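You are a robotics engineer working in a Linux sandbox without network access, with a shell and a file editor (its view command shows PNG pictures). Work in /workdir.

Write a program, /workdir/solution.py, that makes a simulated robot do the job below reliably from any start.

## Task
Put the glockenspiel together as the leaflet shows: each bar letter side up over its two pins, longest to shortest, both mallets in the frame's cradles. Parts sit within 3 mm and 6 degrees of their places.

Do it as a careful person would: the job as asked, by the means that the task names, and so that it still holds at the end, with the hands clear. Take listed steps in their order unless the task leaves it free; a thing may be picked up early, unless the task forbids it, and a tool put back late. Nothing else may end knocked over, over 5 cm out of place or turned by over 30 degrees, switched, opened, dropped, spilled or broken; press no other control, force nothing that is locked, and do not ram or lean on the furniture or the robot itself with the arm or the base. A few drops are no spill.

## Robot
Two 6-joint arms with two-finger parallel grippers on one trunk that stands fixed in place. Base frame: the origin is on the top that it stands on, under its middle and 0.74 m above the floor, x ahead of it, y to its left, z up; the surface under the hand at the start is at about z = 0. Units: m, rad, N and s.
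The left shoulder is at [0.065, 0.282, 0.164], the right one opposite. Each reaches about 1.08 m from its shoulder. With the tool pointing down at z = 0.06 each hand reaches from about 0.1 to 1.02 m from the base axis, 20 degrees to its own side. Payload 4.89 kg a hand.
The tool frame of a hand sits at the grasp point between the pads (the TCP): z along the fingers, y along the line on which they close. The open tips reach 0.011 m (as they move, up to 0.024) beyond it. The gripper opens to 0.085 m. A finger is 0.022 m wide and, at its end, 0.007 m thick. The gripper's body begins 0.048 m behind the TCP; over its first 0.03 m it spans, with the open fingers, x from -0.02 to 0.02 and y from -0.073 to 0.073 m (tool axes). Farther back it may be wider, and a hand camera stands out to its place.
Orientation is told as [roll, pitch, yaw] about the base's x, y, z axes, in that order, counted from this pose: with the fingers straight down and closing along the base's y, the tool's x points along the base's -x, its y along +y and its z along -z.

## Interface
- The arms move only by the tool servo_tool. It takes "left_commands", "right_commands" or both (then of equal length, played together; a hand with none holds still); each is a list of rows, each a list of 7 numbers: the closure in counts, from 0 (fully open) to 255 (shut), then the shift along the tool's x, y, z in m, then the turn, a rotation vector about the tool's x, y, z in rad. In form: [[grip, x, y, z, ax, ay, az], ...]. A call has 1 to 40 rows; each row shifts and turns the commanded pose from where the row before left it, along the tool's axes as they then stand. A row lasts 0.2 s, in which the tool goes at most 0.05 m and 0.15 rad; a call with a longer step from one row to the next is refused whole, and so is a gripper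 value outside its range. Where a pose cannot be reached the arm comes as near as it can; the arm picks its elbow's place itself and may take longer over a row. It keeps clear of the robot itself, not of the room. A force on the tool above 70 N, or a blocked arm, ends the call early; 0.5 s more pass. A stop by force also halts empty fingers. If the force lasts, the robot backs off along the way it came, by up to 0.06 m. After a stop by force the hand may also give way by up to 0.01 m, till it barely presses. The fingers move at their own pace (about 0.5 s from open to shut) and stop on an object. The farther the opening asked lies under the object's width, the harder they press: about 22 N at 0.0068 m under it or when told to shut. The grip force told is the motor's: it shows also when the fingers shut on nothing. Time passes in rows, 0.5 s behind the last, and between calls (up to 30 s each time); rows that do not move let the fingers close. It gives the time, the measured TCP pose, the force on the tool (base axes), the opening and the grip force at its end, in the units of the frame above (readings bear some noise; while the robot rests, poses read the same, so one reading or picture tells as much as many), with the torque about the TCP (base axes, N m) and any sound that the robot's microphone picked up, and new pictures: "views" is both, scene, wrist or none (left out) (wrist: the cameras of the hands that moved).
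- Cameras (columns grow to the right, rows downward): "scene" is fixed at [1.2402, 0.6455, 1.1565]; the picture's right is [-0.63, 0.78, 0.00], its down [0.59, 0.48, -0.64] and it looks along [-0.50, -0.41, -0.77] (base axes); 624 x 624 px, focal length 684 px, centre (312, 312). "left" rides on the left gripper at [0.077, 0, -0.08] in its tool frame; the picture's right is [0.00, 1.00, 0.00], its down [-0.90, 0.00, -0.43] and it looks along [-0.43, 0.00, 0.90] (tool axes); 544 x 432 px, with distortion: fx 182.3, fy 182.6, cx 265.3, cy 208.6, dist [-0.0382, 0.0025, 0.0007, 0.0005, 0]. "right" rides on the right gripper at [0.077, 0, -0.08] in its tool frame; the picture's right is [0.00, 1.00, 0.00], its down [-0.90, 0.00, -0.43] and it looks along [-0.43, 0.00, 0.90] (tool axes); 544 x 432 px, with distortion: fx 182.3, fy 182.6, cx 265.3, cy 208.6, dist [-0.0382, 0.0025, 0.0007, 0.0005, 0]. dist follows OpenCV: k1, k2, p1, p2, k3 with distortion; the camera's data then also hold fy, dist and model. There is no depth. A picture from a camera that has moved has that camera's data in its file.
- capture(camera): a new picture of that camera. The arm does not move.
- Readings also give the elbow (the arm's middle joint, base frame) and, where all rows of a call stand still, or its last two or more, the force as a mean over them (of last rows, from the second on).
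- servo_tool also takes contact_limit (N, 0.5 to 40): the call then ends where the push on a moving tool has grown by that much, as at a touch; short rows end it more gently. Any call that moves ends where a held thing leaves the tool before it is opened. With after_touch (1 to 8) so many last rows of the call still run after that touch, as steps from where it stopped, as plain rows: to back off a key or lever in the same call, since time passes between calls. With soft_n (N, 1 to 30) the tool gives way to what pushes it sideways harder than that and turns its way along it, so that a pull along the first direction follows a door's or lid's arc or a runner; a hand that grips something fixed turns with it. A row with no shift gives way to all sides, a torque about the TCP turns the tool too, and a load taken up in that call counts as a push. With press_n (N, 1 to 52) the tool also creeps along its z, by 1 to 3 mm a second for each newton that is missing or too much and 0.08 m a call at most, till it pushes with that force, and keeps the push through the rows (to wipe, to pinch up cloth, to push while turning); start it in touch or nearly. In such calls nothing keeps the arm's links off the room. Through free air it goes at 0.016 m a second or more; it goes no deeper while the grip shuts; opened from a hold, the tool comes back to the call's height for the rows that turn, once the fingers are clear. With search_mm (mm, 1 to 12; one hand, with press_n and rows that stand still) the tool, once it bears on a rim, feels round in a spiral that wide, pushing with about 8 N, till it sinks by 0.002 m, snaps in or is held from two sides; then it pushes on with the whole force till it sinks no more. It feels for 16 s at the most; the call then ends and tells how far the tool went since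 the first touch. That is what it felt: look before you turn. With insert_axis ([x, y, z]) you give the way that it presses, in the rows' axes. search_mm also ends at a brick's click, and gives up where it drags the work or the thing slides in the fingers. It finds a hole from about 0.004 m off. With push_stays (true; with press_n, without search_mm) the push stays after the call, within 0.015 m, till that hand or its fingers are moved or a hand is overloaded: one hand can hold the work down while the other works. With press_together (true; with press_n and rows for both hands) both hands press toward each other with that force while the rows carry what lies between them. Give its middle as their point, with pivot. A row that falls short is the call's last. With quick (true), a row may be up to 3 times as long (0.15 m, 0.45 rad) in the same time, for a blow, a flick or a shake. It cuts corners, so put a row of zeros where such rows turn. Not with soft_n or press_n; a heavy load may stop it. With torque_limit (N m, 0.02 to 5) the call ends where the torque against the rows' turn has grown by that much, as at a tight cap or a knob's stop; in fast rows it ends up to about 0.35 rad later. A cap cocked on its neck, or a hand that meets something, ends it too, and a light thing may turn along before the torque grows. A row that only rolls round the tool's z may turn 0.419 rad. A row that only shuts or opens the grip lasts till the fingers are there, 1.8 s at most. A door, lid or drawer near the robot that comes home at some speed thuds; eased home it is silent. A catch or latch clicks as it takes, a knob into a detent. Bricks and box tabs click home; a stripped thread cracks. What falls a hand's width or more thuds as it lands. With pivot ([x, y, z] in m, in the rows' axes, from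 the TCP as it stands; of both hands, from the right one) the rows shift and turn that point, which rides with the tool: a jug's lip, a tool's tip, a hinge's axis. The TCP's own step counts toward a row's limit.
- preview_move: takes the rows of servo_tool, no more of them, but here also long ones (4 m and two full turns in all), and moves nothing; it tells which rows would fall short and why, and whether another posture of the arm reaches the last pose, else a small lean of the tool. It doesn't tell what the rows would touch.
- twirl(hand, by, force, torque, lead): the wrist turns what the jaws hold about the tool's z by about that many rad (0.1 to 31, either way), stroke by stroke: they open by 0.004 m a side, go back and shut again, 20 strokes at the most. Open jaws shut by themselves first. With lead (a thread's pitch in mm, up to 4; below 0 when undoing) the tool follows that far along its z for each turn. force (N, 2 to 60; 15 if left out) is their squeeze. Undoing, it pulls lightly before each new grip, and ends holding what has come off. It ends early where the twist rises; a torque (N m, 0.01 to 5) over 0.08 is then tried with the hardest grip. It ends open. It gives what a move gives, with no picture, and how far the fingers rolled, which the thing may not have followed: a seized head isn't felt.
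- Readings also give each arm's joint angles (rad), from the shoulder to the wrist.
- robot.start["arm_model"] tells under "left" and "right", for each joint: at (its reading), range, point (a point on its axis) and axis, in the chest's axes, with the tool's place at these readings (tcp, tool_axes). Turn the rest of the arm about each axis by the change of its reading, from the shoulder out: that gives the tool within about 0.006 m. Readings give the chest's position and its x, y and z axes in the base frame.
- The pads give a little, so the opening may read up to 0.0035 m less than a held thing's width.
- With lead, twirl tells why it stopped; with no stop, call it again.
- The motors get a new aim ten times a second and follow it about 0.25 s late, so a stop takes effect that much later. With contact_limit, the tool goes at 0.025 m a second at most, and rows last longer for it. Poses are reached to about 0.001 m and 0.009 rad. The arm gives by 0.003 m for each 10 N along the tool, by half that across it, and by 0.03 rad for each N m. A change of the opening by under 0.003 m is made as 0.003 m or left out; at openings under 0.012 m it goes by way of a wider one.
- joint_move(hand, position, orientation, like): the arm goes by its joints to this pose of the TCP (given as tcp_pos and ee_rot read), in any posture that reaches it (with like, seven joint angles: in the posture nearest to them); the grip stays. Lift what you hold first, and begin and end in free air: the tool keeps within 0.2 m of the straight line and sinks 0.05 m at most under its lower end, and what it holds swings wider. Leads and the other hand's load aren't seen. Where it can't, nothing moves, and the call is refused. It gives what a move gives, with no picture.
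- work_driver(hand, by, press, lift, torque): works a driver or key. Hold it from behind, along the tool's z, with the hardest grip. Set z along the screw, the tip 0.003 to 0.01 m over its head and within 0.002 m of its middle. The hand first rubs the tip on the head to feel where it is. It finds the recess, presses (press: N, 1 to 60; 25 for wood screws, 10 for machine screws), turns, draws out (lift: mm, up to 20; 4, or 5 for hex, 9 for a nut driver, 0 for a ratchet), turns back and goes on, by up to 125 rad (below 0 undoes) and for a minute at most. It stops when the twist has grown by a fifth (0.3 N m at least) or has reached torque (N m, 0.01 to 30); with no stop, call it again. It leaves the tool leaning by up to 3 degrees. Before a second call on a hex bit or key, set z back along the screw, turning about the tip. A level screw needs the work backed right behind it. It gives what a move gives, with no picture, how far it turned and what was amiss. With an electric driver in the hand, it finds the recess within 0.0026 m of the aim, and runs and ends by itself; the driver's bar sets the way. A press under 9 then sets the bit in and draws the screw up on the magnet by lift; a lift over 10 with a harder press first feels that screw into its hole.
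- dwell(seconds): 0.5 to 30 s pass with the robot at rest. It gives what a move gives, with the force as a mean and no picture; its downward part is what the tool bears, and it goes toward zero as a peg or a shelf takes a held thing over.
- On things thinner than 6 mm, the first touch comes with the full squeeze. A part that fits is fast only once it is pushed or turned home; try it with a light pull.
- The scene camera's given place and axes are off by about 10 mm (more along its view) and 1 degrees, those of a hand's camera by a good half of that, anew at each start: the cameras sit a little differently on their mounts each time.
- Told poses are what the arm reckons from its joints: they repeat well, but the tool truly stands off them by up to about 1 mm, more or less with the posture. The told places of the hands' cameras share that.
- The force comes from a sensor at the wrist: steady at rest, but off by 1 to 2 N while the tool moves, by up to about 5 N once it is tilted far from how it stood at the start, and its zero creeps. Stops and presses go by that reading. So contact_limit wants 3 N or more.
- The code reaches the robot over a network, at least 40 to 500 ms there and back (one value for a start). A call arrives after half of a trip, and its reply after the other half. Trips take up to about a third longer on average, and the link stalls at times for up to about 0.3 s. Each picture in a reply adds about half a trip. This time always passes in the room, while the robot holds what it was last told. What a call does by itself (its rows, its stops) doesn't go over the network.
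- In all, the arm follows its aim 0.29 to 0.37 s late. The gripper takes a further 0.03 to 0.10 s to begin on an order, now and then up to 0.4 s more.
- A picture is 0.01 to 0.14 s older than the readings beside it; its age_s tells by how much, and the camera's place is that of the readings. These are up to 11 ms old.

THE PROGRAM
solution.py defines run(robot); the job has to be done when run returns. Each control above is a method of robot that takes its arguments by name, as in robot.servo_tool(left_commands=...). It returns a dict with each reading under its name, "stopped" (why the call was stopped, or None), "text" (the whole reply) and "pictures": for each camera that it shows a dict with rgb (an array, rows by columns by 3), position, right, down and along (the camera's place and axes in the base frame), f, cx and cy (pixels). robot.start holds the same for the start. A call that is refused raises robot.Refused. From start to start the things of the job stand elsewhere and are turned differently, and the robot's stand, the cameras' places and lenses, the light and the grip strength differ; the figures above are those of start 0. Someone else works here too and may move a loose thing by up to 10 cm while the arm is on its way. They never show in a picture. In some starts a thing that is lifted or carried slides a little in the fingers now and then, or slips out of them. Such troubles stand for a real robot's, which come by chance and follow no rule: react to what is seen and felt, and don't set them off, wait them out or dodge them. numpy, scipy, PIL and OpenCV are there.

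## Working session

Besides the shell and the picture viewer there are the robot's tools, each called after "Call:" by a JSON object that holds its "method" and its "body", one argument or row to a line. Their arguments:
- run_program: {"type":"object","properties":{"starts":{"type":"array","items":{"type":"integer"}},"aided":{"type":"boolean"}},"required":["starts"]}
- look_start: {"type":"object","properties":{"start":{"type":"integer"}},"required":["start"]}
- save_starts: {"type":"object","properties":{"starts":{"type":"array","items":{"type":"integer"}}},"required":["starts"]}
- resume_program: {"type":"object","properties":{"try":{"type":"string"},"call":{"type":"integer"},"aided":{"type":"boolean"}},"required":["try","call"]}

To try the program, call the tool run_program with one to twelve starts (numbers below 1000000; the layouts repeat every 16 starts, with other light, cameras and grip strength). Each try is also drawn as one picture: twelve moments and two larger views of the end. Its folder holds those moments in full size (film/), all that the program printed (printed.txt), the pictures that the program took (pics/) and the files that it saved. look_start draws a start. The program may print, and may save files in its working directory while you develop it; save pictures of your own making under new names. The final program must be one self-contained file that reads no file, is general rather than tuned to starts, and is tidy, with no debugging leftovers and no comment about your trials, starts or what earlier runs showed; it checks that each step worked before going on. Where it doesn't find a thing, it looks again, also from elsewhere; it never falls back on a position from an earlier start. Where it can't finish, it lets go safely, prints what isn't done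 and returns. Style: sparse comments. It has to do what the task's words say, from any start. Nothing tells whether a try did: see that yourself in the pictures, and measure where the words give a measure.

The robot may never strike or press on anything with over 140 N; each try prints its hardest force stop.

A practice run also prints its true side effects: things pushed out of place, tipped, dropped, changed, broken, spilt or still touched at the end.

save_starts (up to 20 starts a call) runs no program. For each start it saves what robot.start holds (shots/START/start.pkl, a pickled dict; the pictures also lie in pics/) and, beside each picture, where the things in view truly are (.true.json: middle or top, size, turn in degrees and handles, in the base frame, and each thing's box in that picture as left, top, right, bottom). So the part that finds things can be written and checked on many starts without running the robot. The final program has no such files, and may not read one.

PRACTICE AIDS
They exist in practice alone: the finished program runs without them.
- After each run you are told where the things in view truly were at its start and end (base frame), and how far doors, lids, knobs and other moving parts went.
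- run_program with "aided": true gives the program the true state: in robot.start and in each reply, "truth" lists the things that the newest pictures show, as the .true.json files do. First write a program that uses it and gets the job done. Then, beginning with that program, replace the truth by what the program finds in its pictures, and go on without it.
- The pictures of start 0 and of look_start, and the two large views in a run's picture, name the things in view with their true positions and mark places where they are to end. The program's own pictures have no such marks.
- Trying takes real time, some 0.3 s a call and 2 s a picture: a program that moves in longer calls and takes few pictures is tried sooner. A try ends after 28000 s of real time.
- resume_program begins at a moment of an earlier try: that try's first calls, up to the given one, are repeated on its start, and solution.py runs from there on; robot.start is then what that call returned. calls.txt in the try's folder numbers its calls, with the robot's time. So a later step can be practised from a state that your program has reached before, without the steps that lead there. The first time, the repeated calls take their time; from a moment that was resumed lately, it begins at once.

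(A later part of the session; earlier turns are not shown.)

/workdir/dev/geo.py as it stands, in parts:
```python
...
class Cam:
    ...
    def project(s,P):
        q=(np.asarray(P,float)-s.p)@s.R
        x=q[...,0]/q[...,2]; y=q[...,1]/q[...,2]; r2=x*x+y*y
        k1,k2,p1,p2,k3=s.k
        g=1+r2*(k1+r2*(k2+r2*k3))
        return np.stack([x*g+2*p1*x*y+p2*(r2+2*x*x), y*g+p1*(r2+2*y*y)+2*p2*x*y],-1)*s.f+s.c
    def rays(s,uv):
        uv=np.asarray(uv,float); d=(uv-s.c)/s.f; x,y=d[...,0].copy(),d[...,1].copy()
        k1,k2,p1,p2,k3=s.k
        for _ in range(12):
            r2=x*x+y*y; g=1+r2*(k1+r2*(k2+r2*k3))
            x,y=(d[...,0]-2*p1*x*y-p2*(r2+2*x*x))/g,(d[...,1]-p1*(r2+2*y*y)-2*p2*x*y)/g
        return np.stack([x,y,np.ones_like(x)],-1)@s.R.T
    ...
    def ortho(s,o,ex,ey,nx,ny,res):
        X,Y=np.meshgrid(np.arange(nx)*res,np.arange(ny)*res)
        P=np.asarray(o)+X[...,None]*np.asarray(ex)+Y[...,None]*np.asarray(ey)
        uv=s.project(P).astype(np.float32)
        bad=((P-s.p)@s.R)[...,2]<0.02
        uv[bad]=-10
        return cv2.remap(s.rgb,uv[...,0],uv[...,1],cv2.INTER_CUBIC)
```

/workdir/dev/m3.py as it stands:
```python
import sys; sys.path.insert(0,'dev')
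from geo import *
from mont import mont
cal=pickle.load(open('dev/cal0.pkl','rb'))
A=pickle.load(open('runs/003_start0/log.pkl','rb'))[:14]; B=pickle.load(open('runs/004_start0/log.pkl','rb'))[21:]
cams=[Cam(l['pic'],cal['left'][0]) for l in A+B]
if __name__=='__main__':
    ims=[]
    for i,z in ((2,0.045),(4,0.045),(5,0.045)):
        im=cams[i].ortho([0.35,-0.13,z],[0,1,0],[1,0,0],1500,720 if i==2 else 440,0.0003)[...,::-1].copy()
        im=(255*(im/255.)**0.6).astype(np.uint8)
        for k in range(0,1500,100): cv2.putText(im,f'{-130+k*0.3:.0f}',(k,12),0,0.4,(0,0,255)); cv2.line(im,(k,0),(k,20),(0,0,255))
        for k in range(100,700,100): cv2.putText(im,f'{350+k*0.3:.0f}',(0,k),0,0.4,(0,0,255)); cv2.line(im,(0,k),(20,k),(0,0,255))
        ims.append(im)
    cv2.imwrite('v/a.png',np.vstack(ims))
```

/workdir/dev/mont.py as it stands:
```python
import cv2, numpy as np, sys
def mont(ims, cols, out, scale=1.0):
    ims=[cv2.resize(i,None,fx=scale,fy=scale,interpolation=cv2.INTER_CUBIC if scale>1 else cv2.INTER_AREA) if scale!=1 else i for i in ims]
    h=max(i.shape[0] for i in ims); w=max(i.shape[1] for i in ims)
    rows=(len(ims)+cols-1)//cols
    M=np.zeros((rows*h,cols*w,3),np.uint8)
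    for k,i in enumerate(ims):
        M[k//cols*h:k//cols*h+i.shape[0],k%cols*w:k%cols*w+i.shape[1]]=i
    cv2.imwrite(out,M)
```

View /workdir/v/a.png

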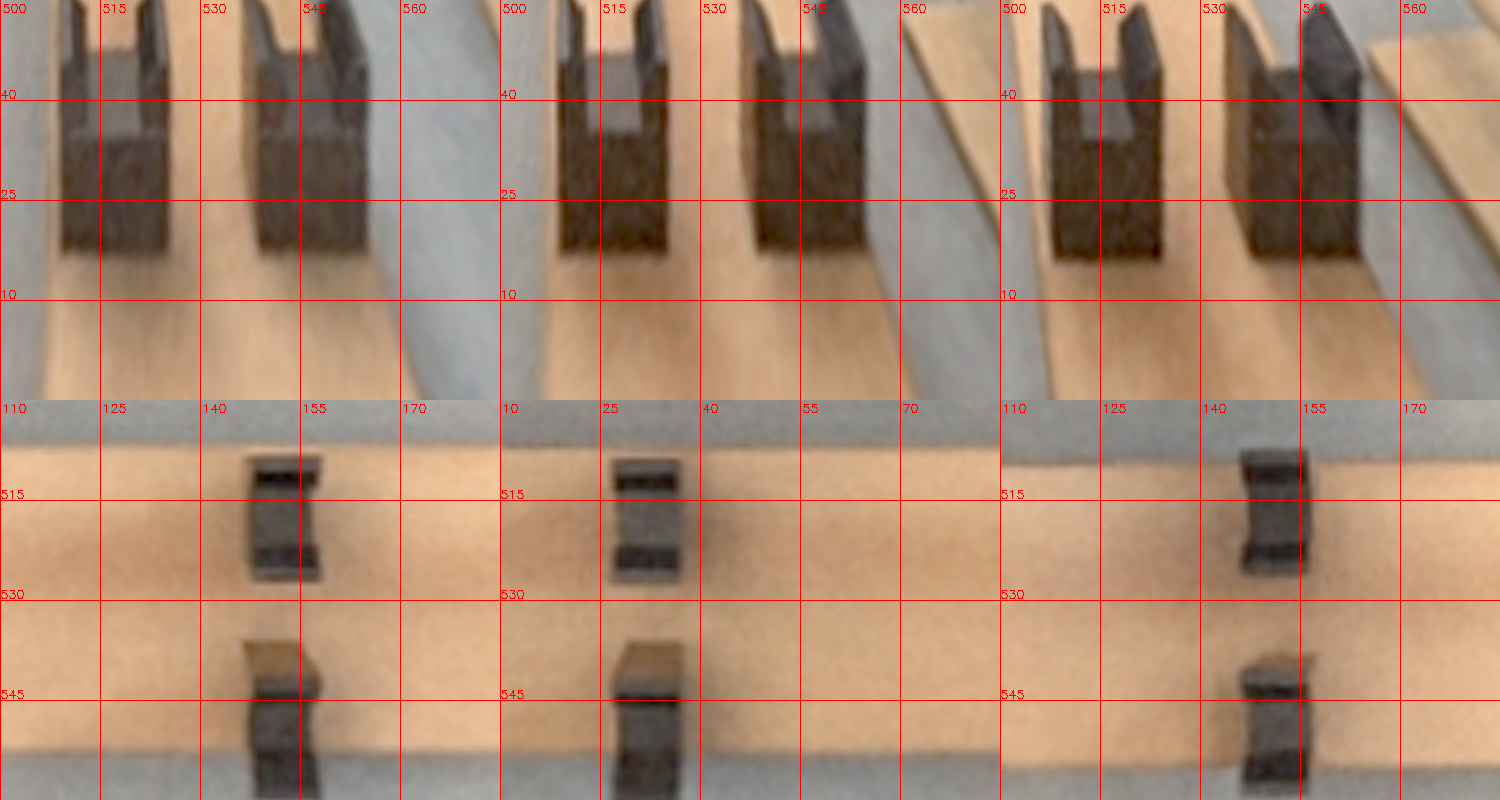

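```bash
cd /workdir; cat > dev/m5.py <<'EOF'
import sys; sys.path.insert(0,'dev')
from m3 import *
from scipy.ndimage import map_coordinates
LEN=0.1733*2**(-np.array([0,2,4,5,7,9,11,12,14,16,17,19,21])/24)
P0=dict(x=.4265,y=.092,yaw=0.0,fa=.037,fb=.0602,fw=.0045,fl=.199,fz=.045,ft=.002,pr=.00175,pitch=.03,hs=.276,pdt=0,pds=0,
  cs=.06,cds=0,ch=.0047,c1=.091,c2=.121,cw=.008,cz0=.008,cz1=.029,cz2=.041,slot=.0045)
names=list(P0)
def Rz(a): return np.array([[np.cos(a),-np.sin(a),0],[np.sin(a),np.cos(a),0],[0,0,1]])
def boxes(p):
    B=[]
    for sg in (-1,1):
        B.append(([sg*p['fa'],0,p['fz']-p['ft']/2],Rz(sg*np.arctan(p['fb'])),[p['fw'],p['fl'],p['ft']/2]))
    for s in (-1,1):
        for t in (p['c1'],p['c2']):
            y=s*p['cs']+p['cds']
            B.append(([t,y,(p['cz0']+p['cz1'])/2],np.eye(3),[p['cw'],p['ch'],(p['cz1']-p['cz0'])/2]))
            for sg in (-1,1):
                B.append(([t+sg*(p['cw']+p['slot']+.002)/2,y,(p['cz2']+p['cz1'])/2],np.eye(3),[(p['cw']-p['slot']-.002)/2,p['ch'],(p['cz2']-p['cz1'])/2]))
    return [(np.array(c,float),R,np.array(h,float)) for c,R,h in B]
def pins(p): return np.array([[sg*p['hs']*LEN[i]+p['pdt'],p['pitch']*(i-6)+p['pds'],0] for i in range(13) for sg in (-1,1)])
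def world(p,Q): return Q@Rz(p['yaw']).T+[p['x'],p['y'],0]
def hit(B,e,D):
    out=np.zeros(len(D),bool)
    for c,R,h in B:
        o=(e-c)@R; d=D@R
        with np.errstate(divide='ignore'): t1=(-h-o)/d; t2=(h-o)/d
        out|=np.minimum(t1,t2).max(1)<np.maximum(t1,t2).min(1)
    return out
def samples(p,cam):
    e=(cam.p-[p['x'],p['y'],0])@Rz(p['yaw']); B=boxes(p); S=[]
    for bi,(c,R,h) in enumerate(B):
        o=(e-c)@R
        for k in range(3):
            i,j=(k+1)%3,(k+2)%3
            for si in (-1,1):
                for sj in (-1,1):
                    if (o[i]*si>h[i])!=(o[j]*sj>h[j]) and h[k]>0.002:
                        n=max(2,int(2*h[k]/(0.005 if bi<2 else 0.002)))
                        for u in (np.arange(n)+.5)/n*2-1:
                            if (1-abs(u))*h[k]<0.001: continue
                            q=np.zeros(3); q[i]=si;q[j]=sj;q[k]=u
                            P=c+R@(q*h); nn=np.cross(R[:,k],P-e); nn/=np.linalg.norm(nn); nn*=np.sign(nn@(P-c))
                            S.append((bi,q,nn,P))
    keep=~hit(B,e,np.array([s[3]+s[2]*0.0003-e for s in S]))&~hit(B,e,np.array([s[3]+s[2]*0.002-e for s in S]))
    S=[s for s,k in zip(S,keep) if k]
    for pi,q in enumerate(pins(p)):
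        v=q-e; nn=np.array([-v[1],v[0],0]); 
        if np.linalg.norm(nn)<0.03: continue
        nn/=np.linalg.norm(nn)
        for z in (0.049,0.052,0.055):
            for sg in (-1,1): S.append((100+pi,np.array([0,0,z]),nn*sg,q+[0,0,z]+nn*sg*p['pr']))
    return S
def pts(p,S):
    B=boxes(p); Q=pins(p); C=np.array([b[0] for b in B]); R=np.array([b[1] for b in B]); H=np.array([b[2] for b in B])
    bi,q,nn=S; isb=bi<100; out=np.zeros((len(bi),3)); k=bi[isb]
    out[isb]=C[k]+np.einsum('nij,nj->ni',R[k],q[isb]*H[k]); out[~isb]=Q[bi[~isb]-100]+q[~isb]+nn[~isb]*p['pr']
    return world(p,out)
if __name__=='__main__':
  p=dict(P0); off=np.zeros((len(cams),3))
  for it,reach in enumerate((3,2,1.5,1.5)):
    obs=[]
    for ci,c in enumerate(cams):
        S=samples(p,c); S=(np.array([s[0] for s in S]),np.array([s[1] for s in S]),np.array([s[2] for s in S]))
        P=pts(p,S)+off[ci]; uv=c.project(P); nw=S[2]@Rz(p['yaw']).T
        tg=np.cross(nw,P-c.p); tg/=np.linalg.norm(tg,axis=1)[:,None]
        t2=c.project(P+tg*1e-4)-uv; n=np.c_[-t2[:,1],t2[:,0]]; n/=np.linalg.norm(n,axis=1)[:,None]; n*=np.sign((n*(c.project(P+nw*1e-4)-uv)).sum(1))[:,None]
        q=(P-c.p)@c.R
        ok=(q[:,2]>0.03)&(np.hypot(q[:,0],q[:,1])<2*q[:,2])&(uv[:,0]>6)&(uv[:,0]<538)&(uv[:,1]>6)&(uv[:,1]<225)&(np.linalg.norm(q,axis=1)<0.22)
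        o=np.arange(-reach-1,reach+1.01,0.25); X=uv[:,None]+n[:,None]*o[None,:,None]
        g=c.rgb.astype(np.float32).mean(-1)
        prof=map_coordinates(g,[X[...,1],X[...,0]],order=3)
        gr=prof[:,4:]-prof[:,:-4]; k=gr[:,1:-1].argmax(1)+1; r=np.arange(len(k))
        a,b,d=gr[r,k-1],gr[r,k],gr[r,k+1]; ok&=(b>=a)&(b>=d)&(b>8)
        x=o[2:-2][k]+0.25*0.5*(a-d)/np.minimum(a-2*b+d,-1e-6)
        obs.append((tuple(s[ok] for s in S),(uv+n*x[:,None])[ok],n[ok]))
    def res(x):
        pp=dict(zip(names,x)); o=x[len(names):-1].reshape(-1,3)
        return np.concatenate([((c.project(pts(pp,S)+o[ci])-e)*n).sum(1)+x[-1]*1000 for ci,(c,(S,e,n)) in enumerate(zip(cams,obs))]+[o.ravel()*3000,(x[:len(names)]-list(P0.values()))*100])
    r=least_squares(res,np.r_[list(p.values()),off.ravel(),0],loss='cauchy',f_scale=0.4,x_scale=0.001,max_nfev=15)
    p=dict(zip(names,r.x)); off=r.x[len(names):-1].reshape(-1,3)
    print(len(r.fun),np.median(abs(r.fun)),'bias px',r.x[-1]*1000,{k:round(float(v)*1000,2) for k,v in p.items()})
  print(np.round(off*1000,1).T)
  ims=[]
  for ci in (6,11,4,20):
    im=cv2.resize(cams[ci].rgb[:250,:,::-1],None,fx=1.5,fy=1.5,interpolation=cv2.INTER_CUBIC); S,e,n=obs[ci]
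    for u in cams[ci].project(pts(p,S)+off[ci]): im[int(round((u[1]+.5)*1.5-.5)),int(round((u[0]+.5)*1.5-.5))]=(0,255,0)
    ims.append(im)
  mont(ims,2,'v/a.png')
EOF
time python3 dev/m5.py
```

```text
5530 0.14110346191886206 bias px -0.1473847808036764 {'x': 426.33, 'y': 91.67, 'yaw': 2.28, 'fa': 35.92, 'fb': 59.02, 'fw': 4.91, 'fl': 200.24, 'fz': 44.23, 'ft': 1.92, 'pr': 1.94, 'pitch': 29.99, 'hs': 276.24, 'pdt': -0.02, 'pds': 0.2, 'cs': 59.99, 'cds': 0.11, 'ch': 4.85, 'c1': 90.86, 'c2': 121.86, 'cw': 8.88, 'cz0': 9.38, 'cz1': 29.24, 'cz2': 39.98, 'slot': 3.65}
5526 0.13196046342713424 bias px -0.15867678112702524 {'x': 426.33, 'y': 91.79, 'yaw': 2.33, 'fa': 35.91, 'fb': 59.03, 'fw': 4.91, 'fl': 200.32, 'fz': 44.27, 'ft': 1.95, 'pr': 1.94, 'pitch': 29.99, 'hs': 276.2, 'pdt': -0.02, 'pds': 0.07, 'cs': 59.99, 'cds': -0.03, 'ch': 4.87, 'c1': 90.87, 'c2': 121.86, 'cw': 8.89, 'cz0': 9.37, 'cz1': 29.22, 'cz2': 39.99, 'slot': 2.8}
5614 0.12732697663166098 bias px -0.17542620286559116 {'x': 426.33, 'y': 91.79, 'yaw': 2.34, 'fa': 35.91, 'fb': 59.04, 'fw': 4.92, 'fl': 200.33, 'fz': 44.28, 'ft': 1.95, 'pr': 1.95, 'pitch': 29.99, 'hs': 276.19, 'pdt': -0.02, 'pds': 0.07, 'cs': 60.0, 'cds': -0.03, 'ch': 4.87, 'c1': 90.87, 'c2': 121.87, 'cw': 8.9, 'cz0': 9.32, 'cz1': 29.16, 'cz2': 40.01, 'slot': 2.42}
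5585 0.125670863912527 bias px -0.1775983141625847 {'x': 426.33, 'y': 91.79, 'yaw': 2.33, 'fa': 35.91, 'fb': 59.04, 'fw': 4.92, 'fl': 200.33, 'fz': 44.28, 'ft': 1.95, 'pr': 1.95, 'pitch': 29.99, 'hs': 276.18, 'pdt': -0.02, 'pds': 0.07, 'cs': 60.0, 'cds': -0.03, 'ch': 4.87, 'c1': 90.88, 'c2': 121.86, 'cw': 8.9, 'cz0': 9.3, 'cz1': 29.14, 'cz2': 40.02, 'slot': 2.32}
[[-0.  -0.  -0.1  0.3  0.   0.1  0.1  0.2 -0.  -0.   0.   0.3  0.  -0.3
  -0.3  0.  -0.2 -0.   0.   0.1 -0.1 -0.  -0.1  0.1]
 [-0.   0.  -0.1  0.  -0.   0.   0.2  0.2  0.5  0.  -0.1 -0.2  0.   0.1
  -0.  -0.  -0.1 -0.1  0.1 -0.   0.1  0.1 -0.   0. ]
 [ 0.  -0.2 -0.2 -0.1  0.1 -0.   0.1  0.1 -0.5  0.   0.   0.2 -0.  -0.1
  -0.1 -0.3 -0.1  0.   0.1  0.  -0.2  0.2  0.3  0. ]]
real	0m23.892s
user	0m30.944s
sys	0m0.215s
```

View /workdir/v/a.png

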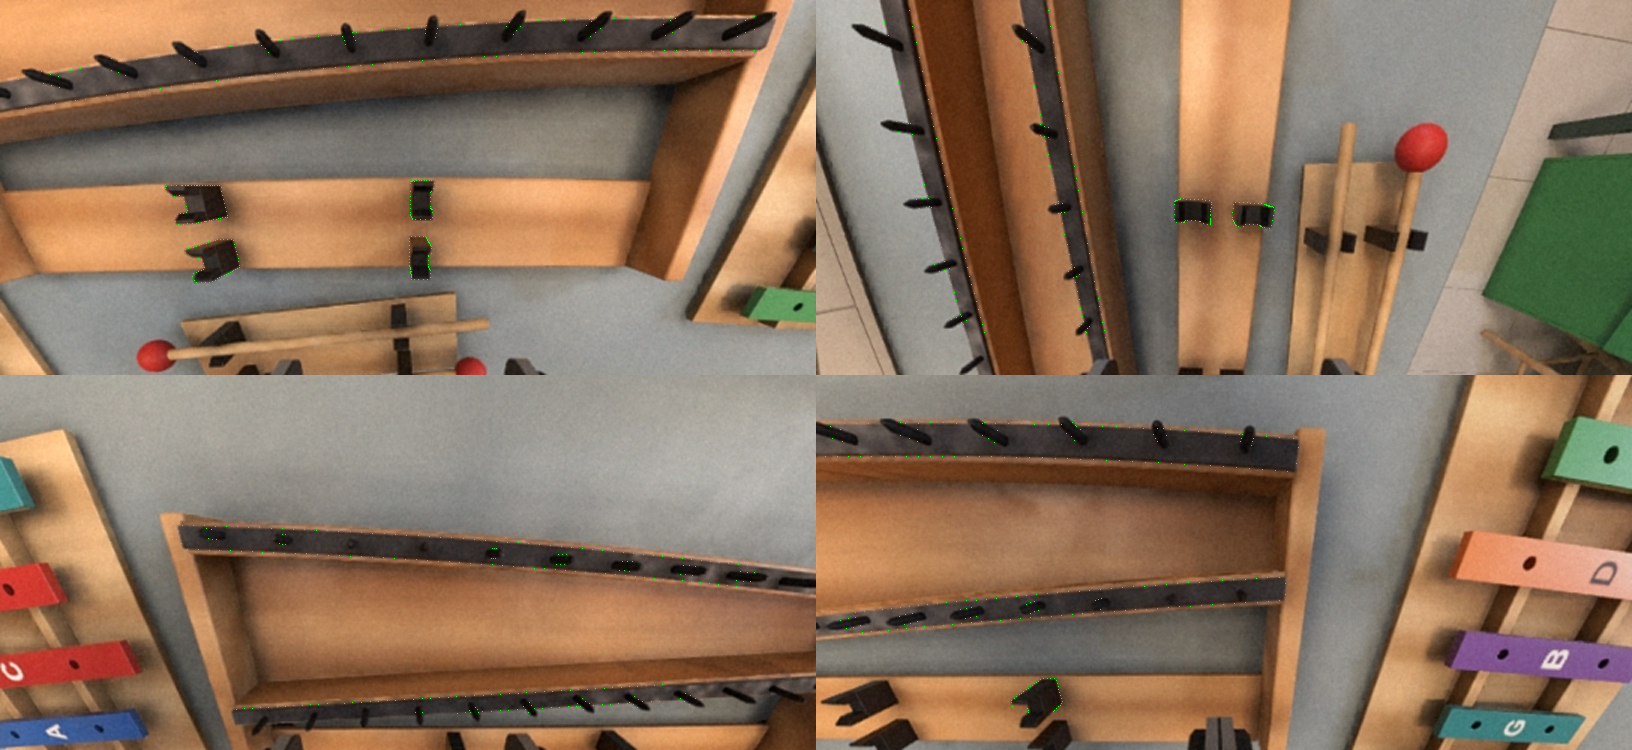

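```bash
cd /workdir; cat > dev/m6.py <<'EOF'
import sys; sys.path.insert(0,'dev')
from m3 import *
# leaflet plane from matches
sift=cv2.SIFT_create(contrastThreshold=0.01)
idx=[9,10,14,15,16]
F={}
for i in idx:
    g=cv2.resize(cv2.cvtColor(cams[i].rgb,cv2.COLOR_RGB2GRAY),None,fx=2,fy=2,interpolation=cv2.INTER_CUBIC)
    m=np.zeros_like(g); m[:600,:380]=255
    k,d=sift.detectAndCompute(g,m); F[i]=((np.array([x.pt for x in k])+.5)/2-.5,d)
P=[]
for a in idx:
    for b in idx:
        if a>=b: continue
        for m,n in cv2.BFMatcher().knnMatch(F[a][1],F[b][1],k=2):
            if m.distance<0.75*n.distance:
                ra=cams[a].rays(F[a][0][m.queryIdx]); rb=cams[b].rays(F[b][0][m.trainIdx])
                t=np.linalg.lstsq(np.c_[ra,-rb],cams[b].p-cams[a].p,rcond=None)[0]
                A_=cams[a].p+ra*t[0]; B_=cams[b].p+rb*t[1]
                if np.linalg.norm(A_-B_)<0.001 and t.min()>0 and A_[0]<0.36 and A_[2]>0.01: P.append((A_+B_)/2)
P=np.array(P); print(len(P))
r=least_squares(lambda x:P[:,0]-(x[0]+x[1]*(P[:,1]-0.2)+x[2]*P[:,2]),[0.3,0,-0.5],loss='cauchy',f_scale=0.001); print(r.x,np.median(abs(r.fun)))
x=r.x; ey=np.array([x[1],1,0]); ey/=np.linalg.norm(ey); n=np.array([1,-x[1],-x[2]]); n/=np.linalg.norm(n); ez=np.cross(n,ey)
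o=np.array([x[0],0.2,0]); print(ey,ez,n)
ims=[cams[i].ortho(o+ey*(-0.02)+ez*0.115,ey,-ez,1400,800,0.0001)[...,::-1] for i in (14,15)]
cv2.imwrite('v/a.png',np.vstack([(255*(im/255.)**0.7).astype(np.uint8) for im in ims]))
pickle.dump((o,ey,ez),open('dev/leaf.pkl','wb'))
EOF
python3 dev/m6.py
```

```text
214
[ 0.33779731  0.25588814 -0.58519765] 0.0020593528284354734
[0.24790071 0.96878545 0.        ] [-0.477792    0.12226131  0.86992355] [ 0.84276927 -0.21565466  0.4931866 ]
```

View /workdir/v/a.png

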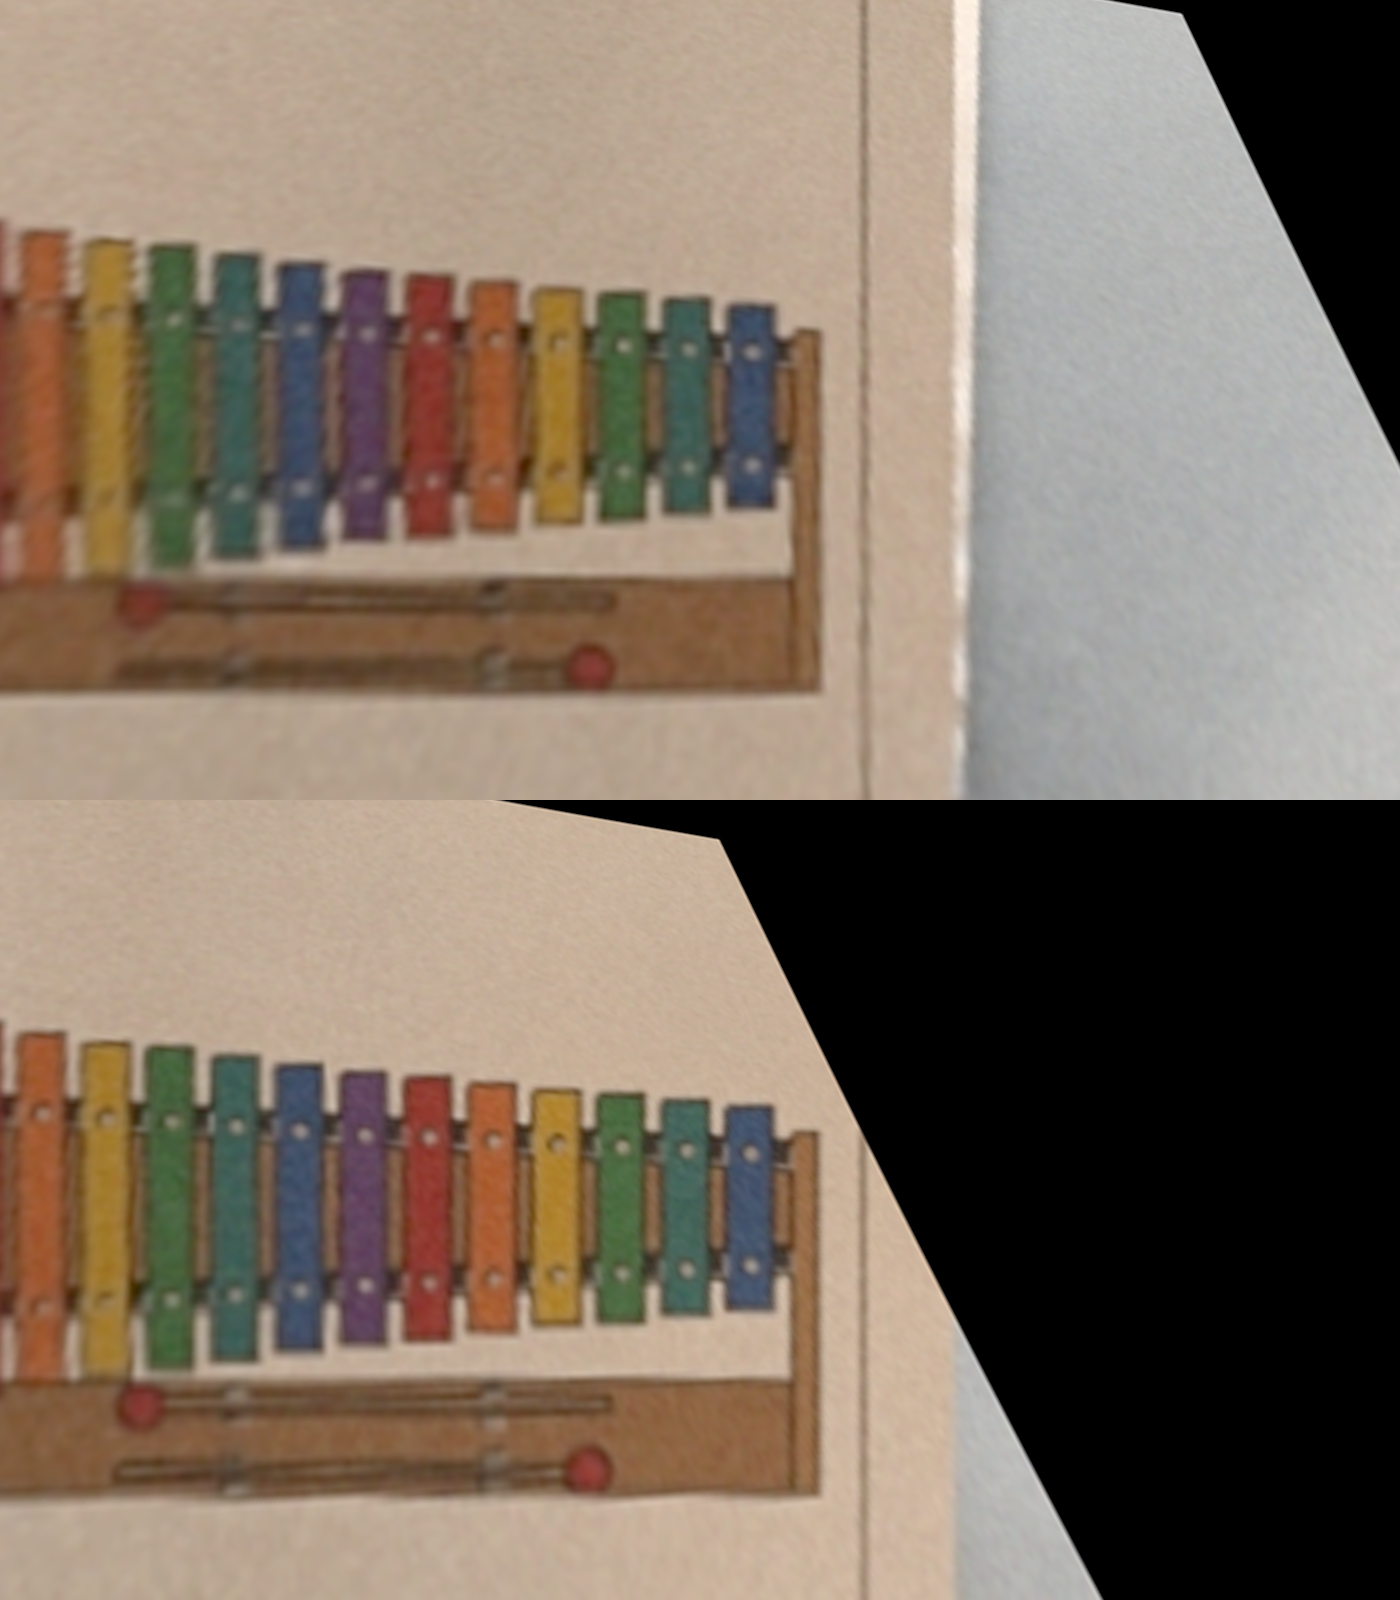

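```bash
cd /workdir; cat > dev/m7.py <<'EOF'
import sys; sys.path.insert(0,'dev')
from geo import *
import json
from mont import mont
ims=[]
for s in range(16):
    st=pickle.load(open(f'shots/{s}/start.pkl','rb'))
    for h in ('right','left'):
        p=st['pictures'][h]; c=Cam(p)
        R=Rot.from_euler('xyz',st[h+'_ee_rot']).as_matrix()@np.diag([-1,1,-1.])
        if s<6: print(s,h,np.round(R.T@(c.p0-st[h+'_tcp_pos'])*1000,1),np.round((R.T@c.R0)[:,2],3),p['f'],p['cx'],p['cy'],p['dist'])
        ims.append(p['rgb'][:260,:,::-1])
mont(ims,5,'v/a.png',0.6)
EOF
python3 dev/m7.py
```

```text
0 right [ 78.1  -0.2 -79.7] [-0.43   0.     0.903] 182.3 265.3 208.6 [-0.0382  0.0025  0.0007  0.0005  0.    ]
0 left [ 77.2  -1.1 -78.8] [-0.43   0.     0.903] 182.3 265.3 208.6 [-0.0382  0.0025  0.0007  0.0005  0.    ]
1 right [ 78.1  -0.3 -79.7] [-0.431 -0.     0.903] 182.3 265.3 208.6 [-0.0382  0.0025  0.0007  0.0005  0.    ]
1 left [ 77.4  -1.  -79. ] [-0.43   0.     0.903] 182.3 265.3 208.6 [-0.0382  0.0025  0.0007  0.0005  0.    ]
2 right [ 76.   -1.1 -79.7] [-0.431  0.     0.902] 182.3 265.3 208.6 [-0.0382  0.0025  0.0007  0.0005  0.    ]
2 left [ 75.2   0.  -78.5] [-0.431 -0.     0.902] 182.3 265.3 208.6 [-0.0382  0.0025  0.0007  0.0005  0.    ]
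3 right [ 77.6   1.2 -79.8] [-0.432  0.001  0.902] 182.3 265.3 208.6 [-0.0382  0.0025  0.0007  0.0005  0.    ]
3 left [ 78.4   0.4 -78.8] [-0.432  0.     0.902] 182.3 265.3 208.6 [-0.0382  0.0025  0.0007  0.0005  0.    ]
4 right [ 78.   -0.7 -79.5] [-0.43  -0.001  0.903] 182.3 265.3 208.6 [-0.0382  0.0025  0.0007  0.0005  0.    ]
4 left [ 76.7  -0.9 -79. ] [-0.429 -0.     0.903] 182.3 265.3 208.6 [-0.0382  0.0025  0.0007  0.0005  0.    ]
5 right [ 78.2  -1.  -79.6] [-0.43   0.001  0.903] 182.3 265.3 208.6 [-0.0382  0.0025  0.0007  0.0005  0.    ]
5 left [ 76.5  -1.3 -78.9] [-0.43   0.001  0.903] 182.3 265.3 208.6 [-0.0382  0.0025  0.0007  0.0005  0.    ]
```

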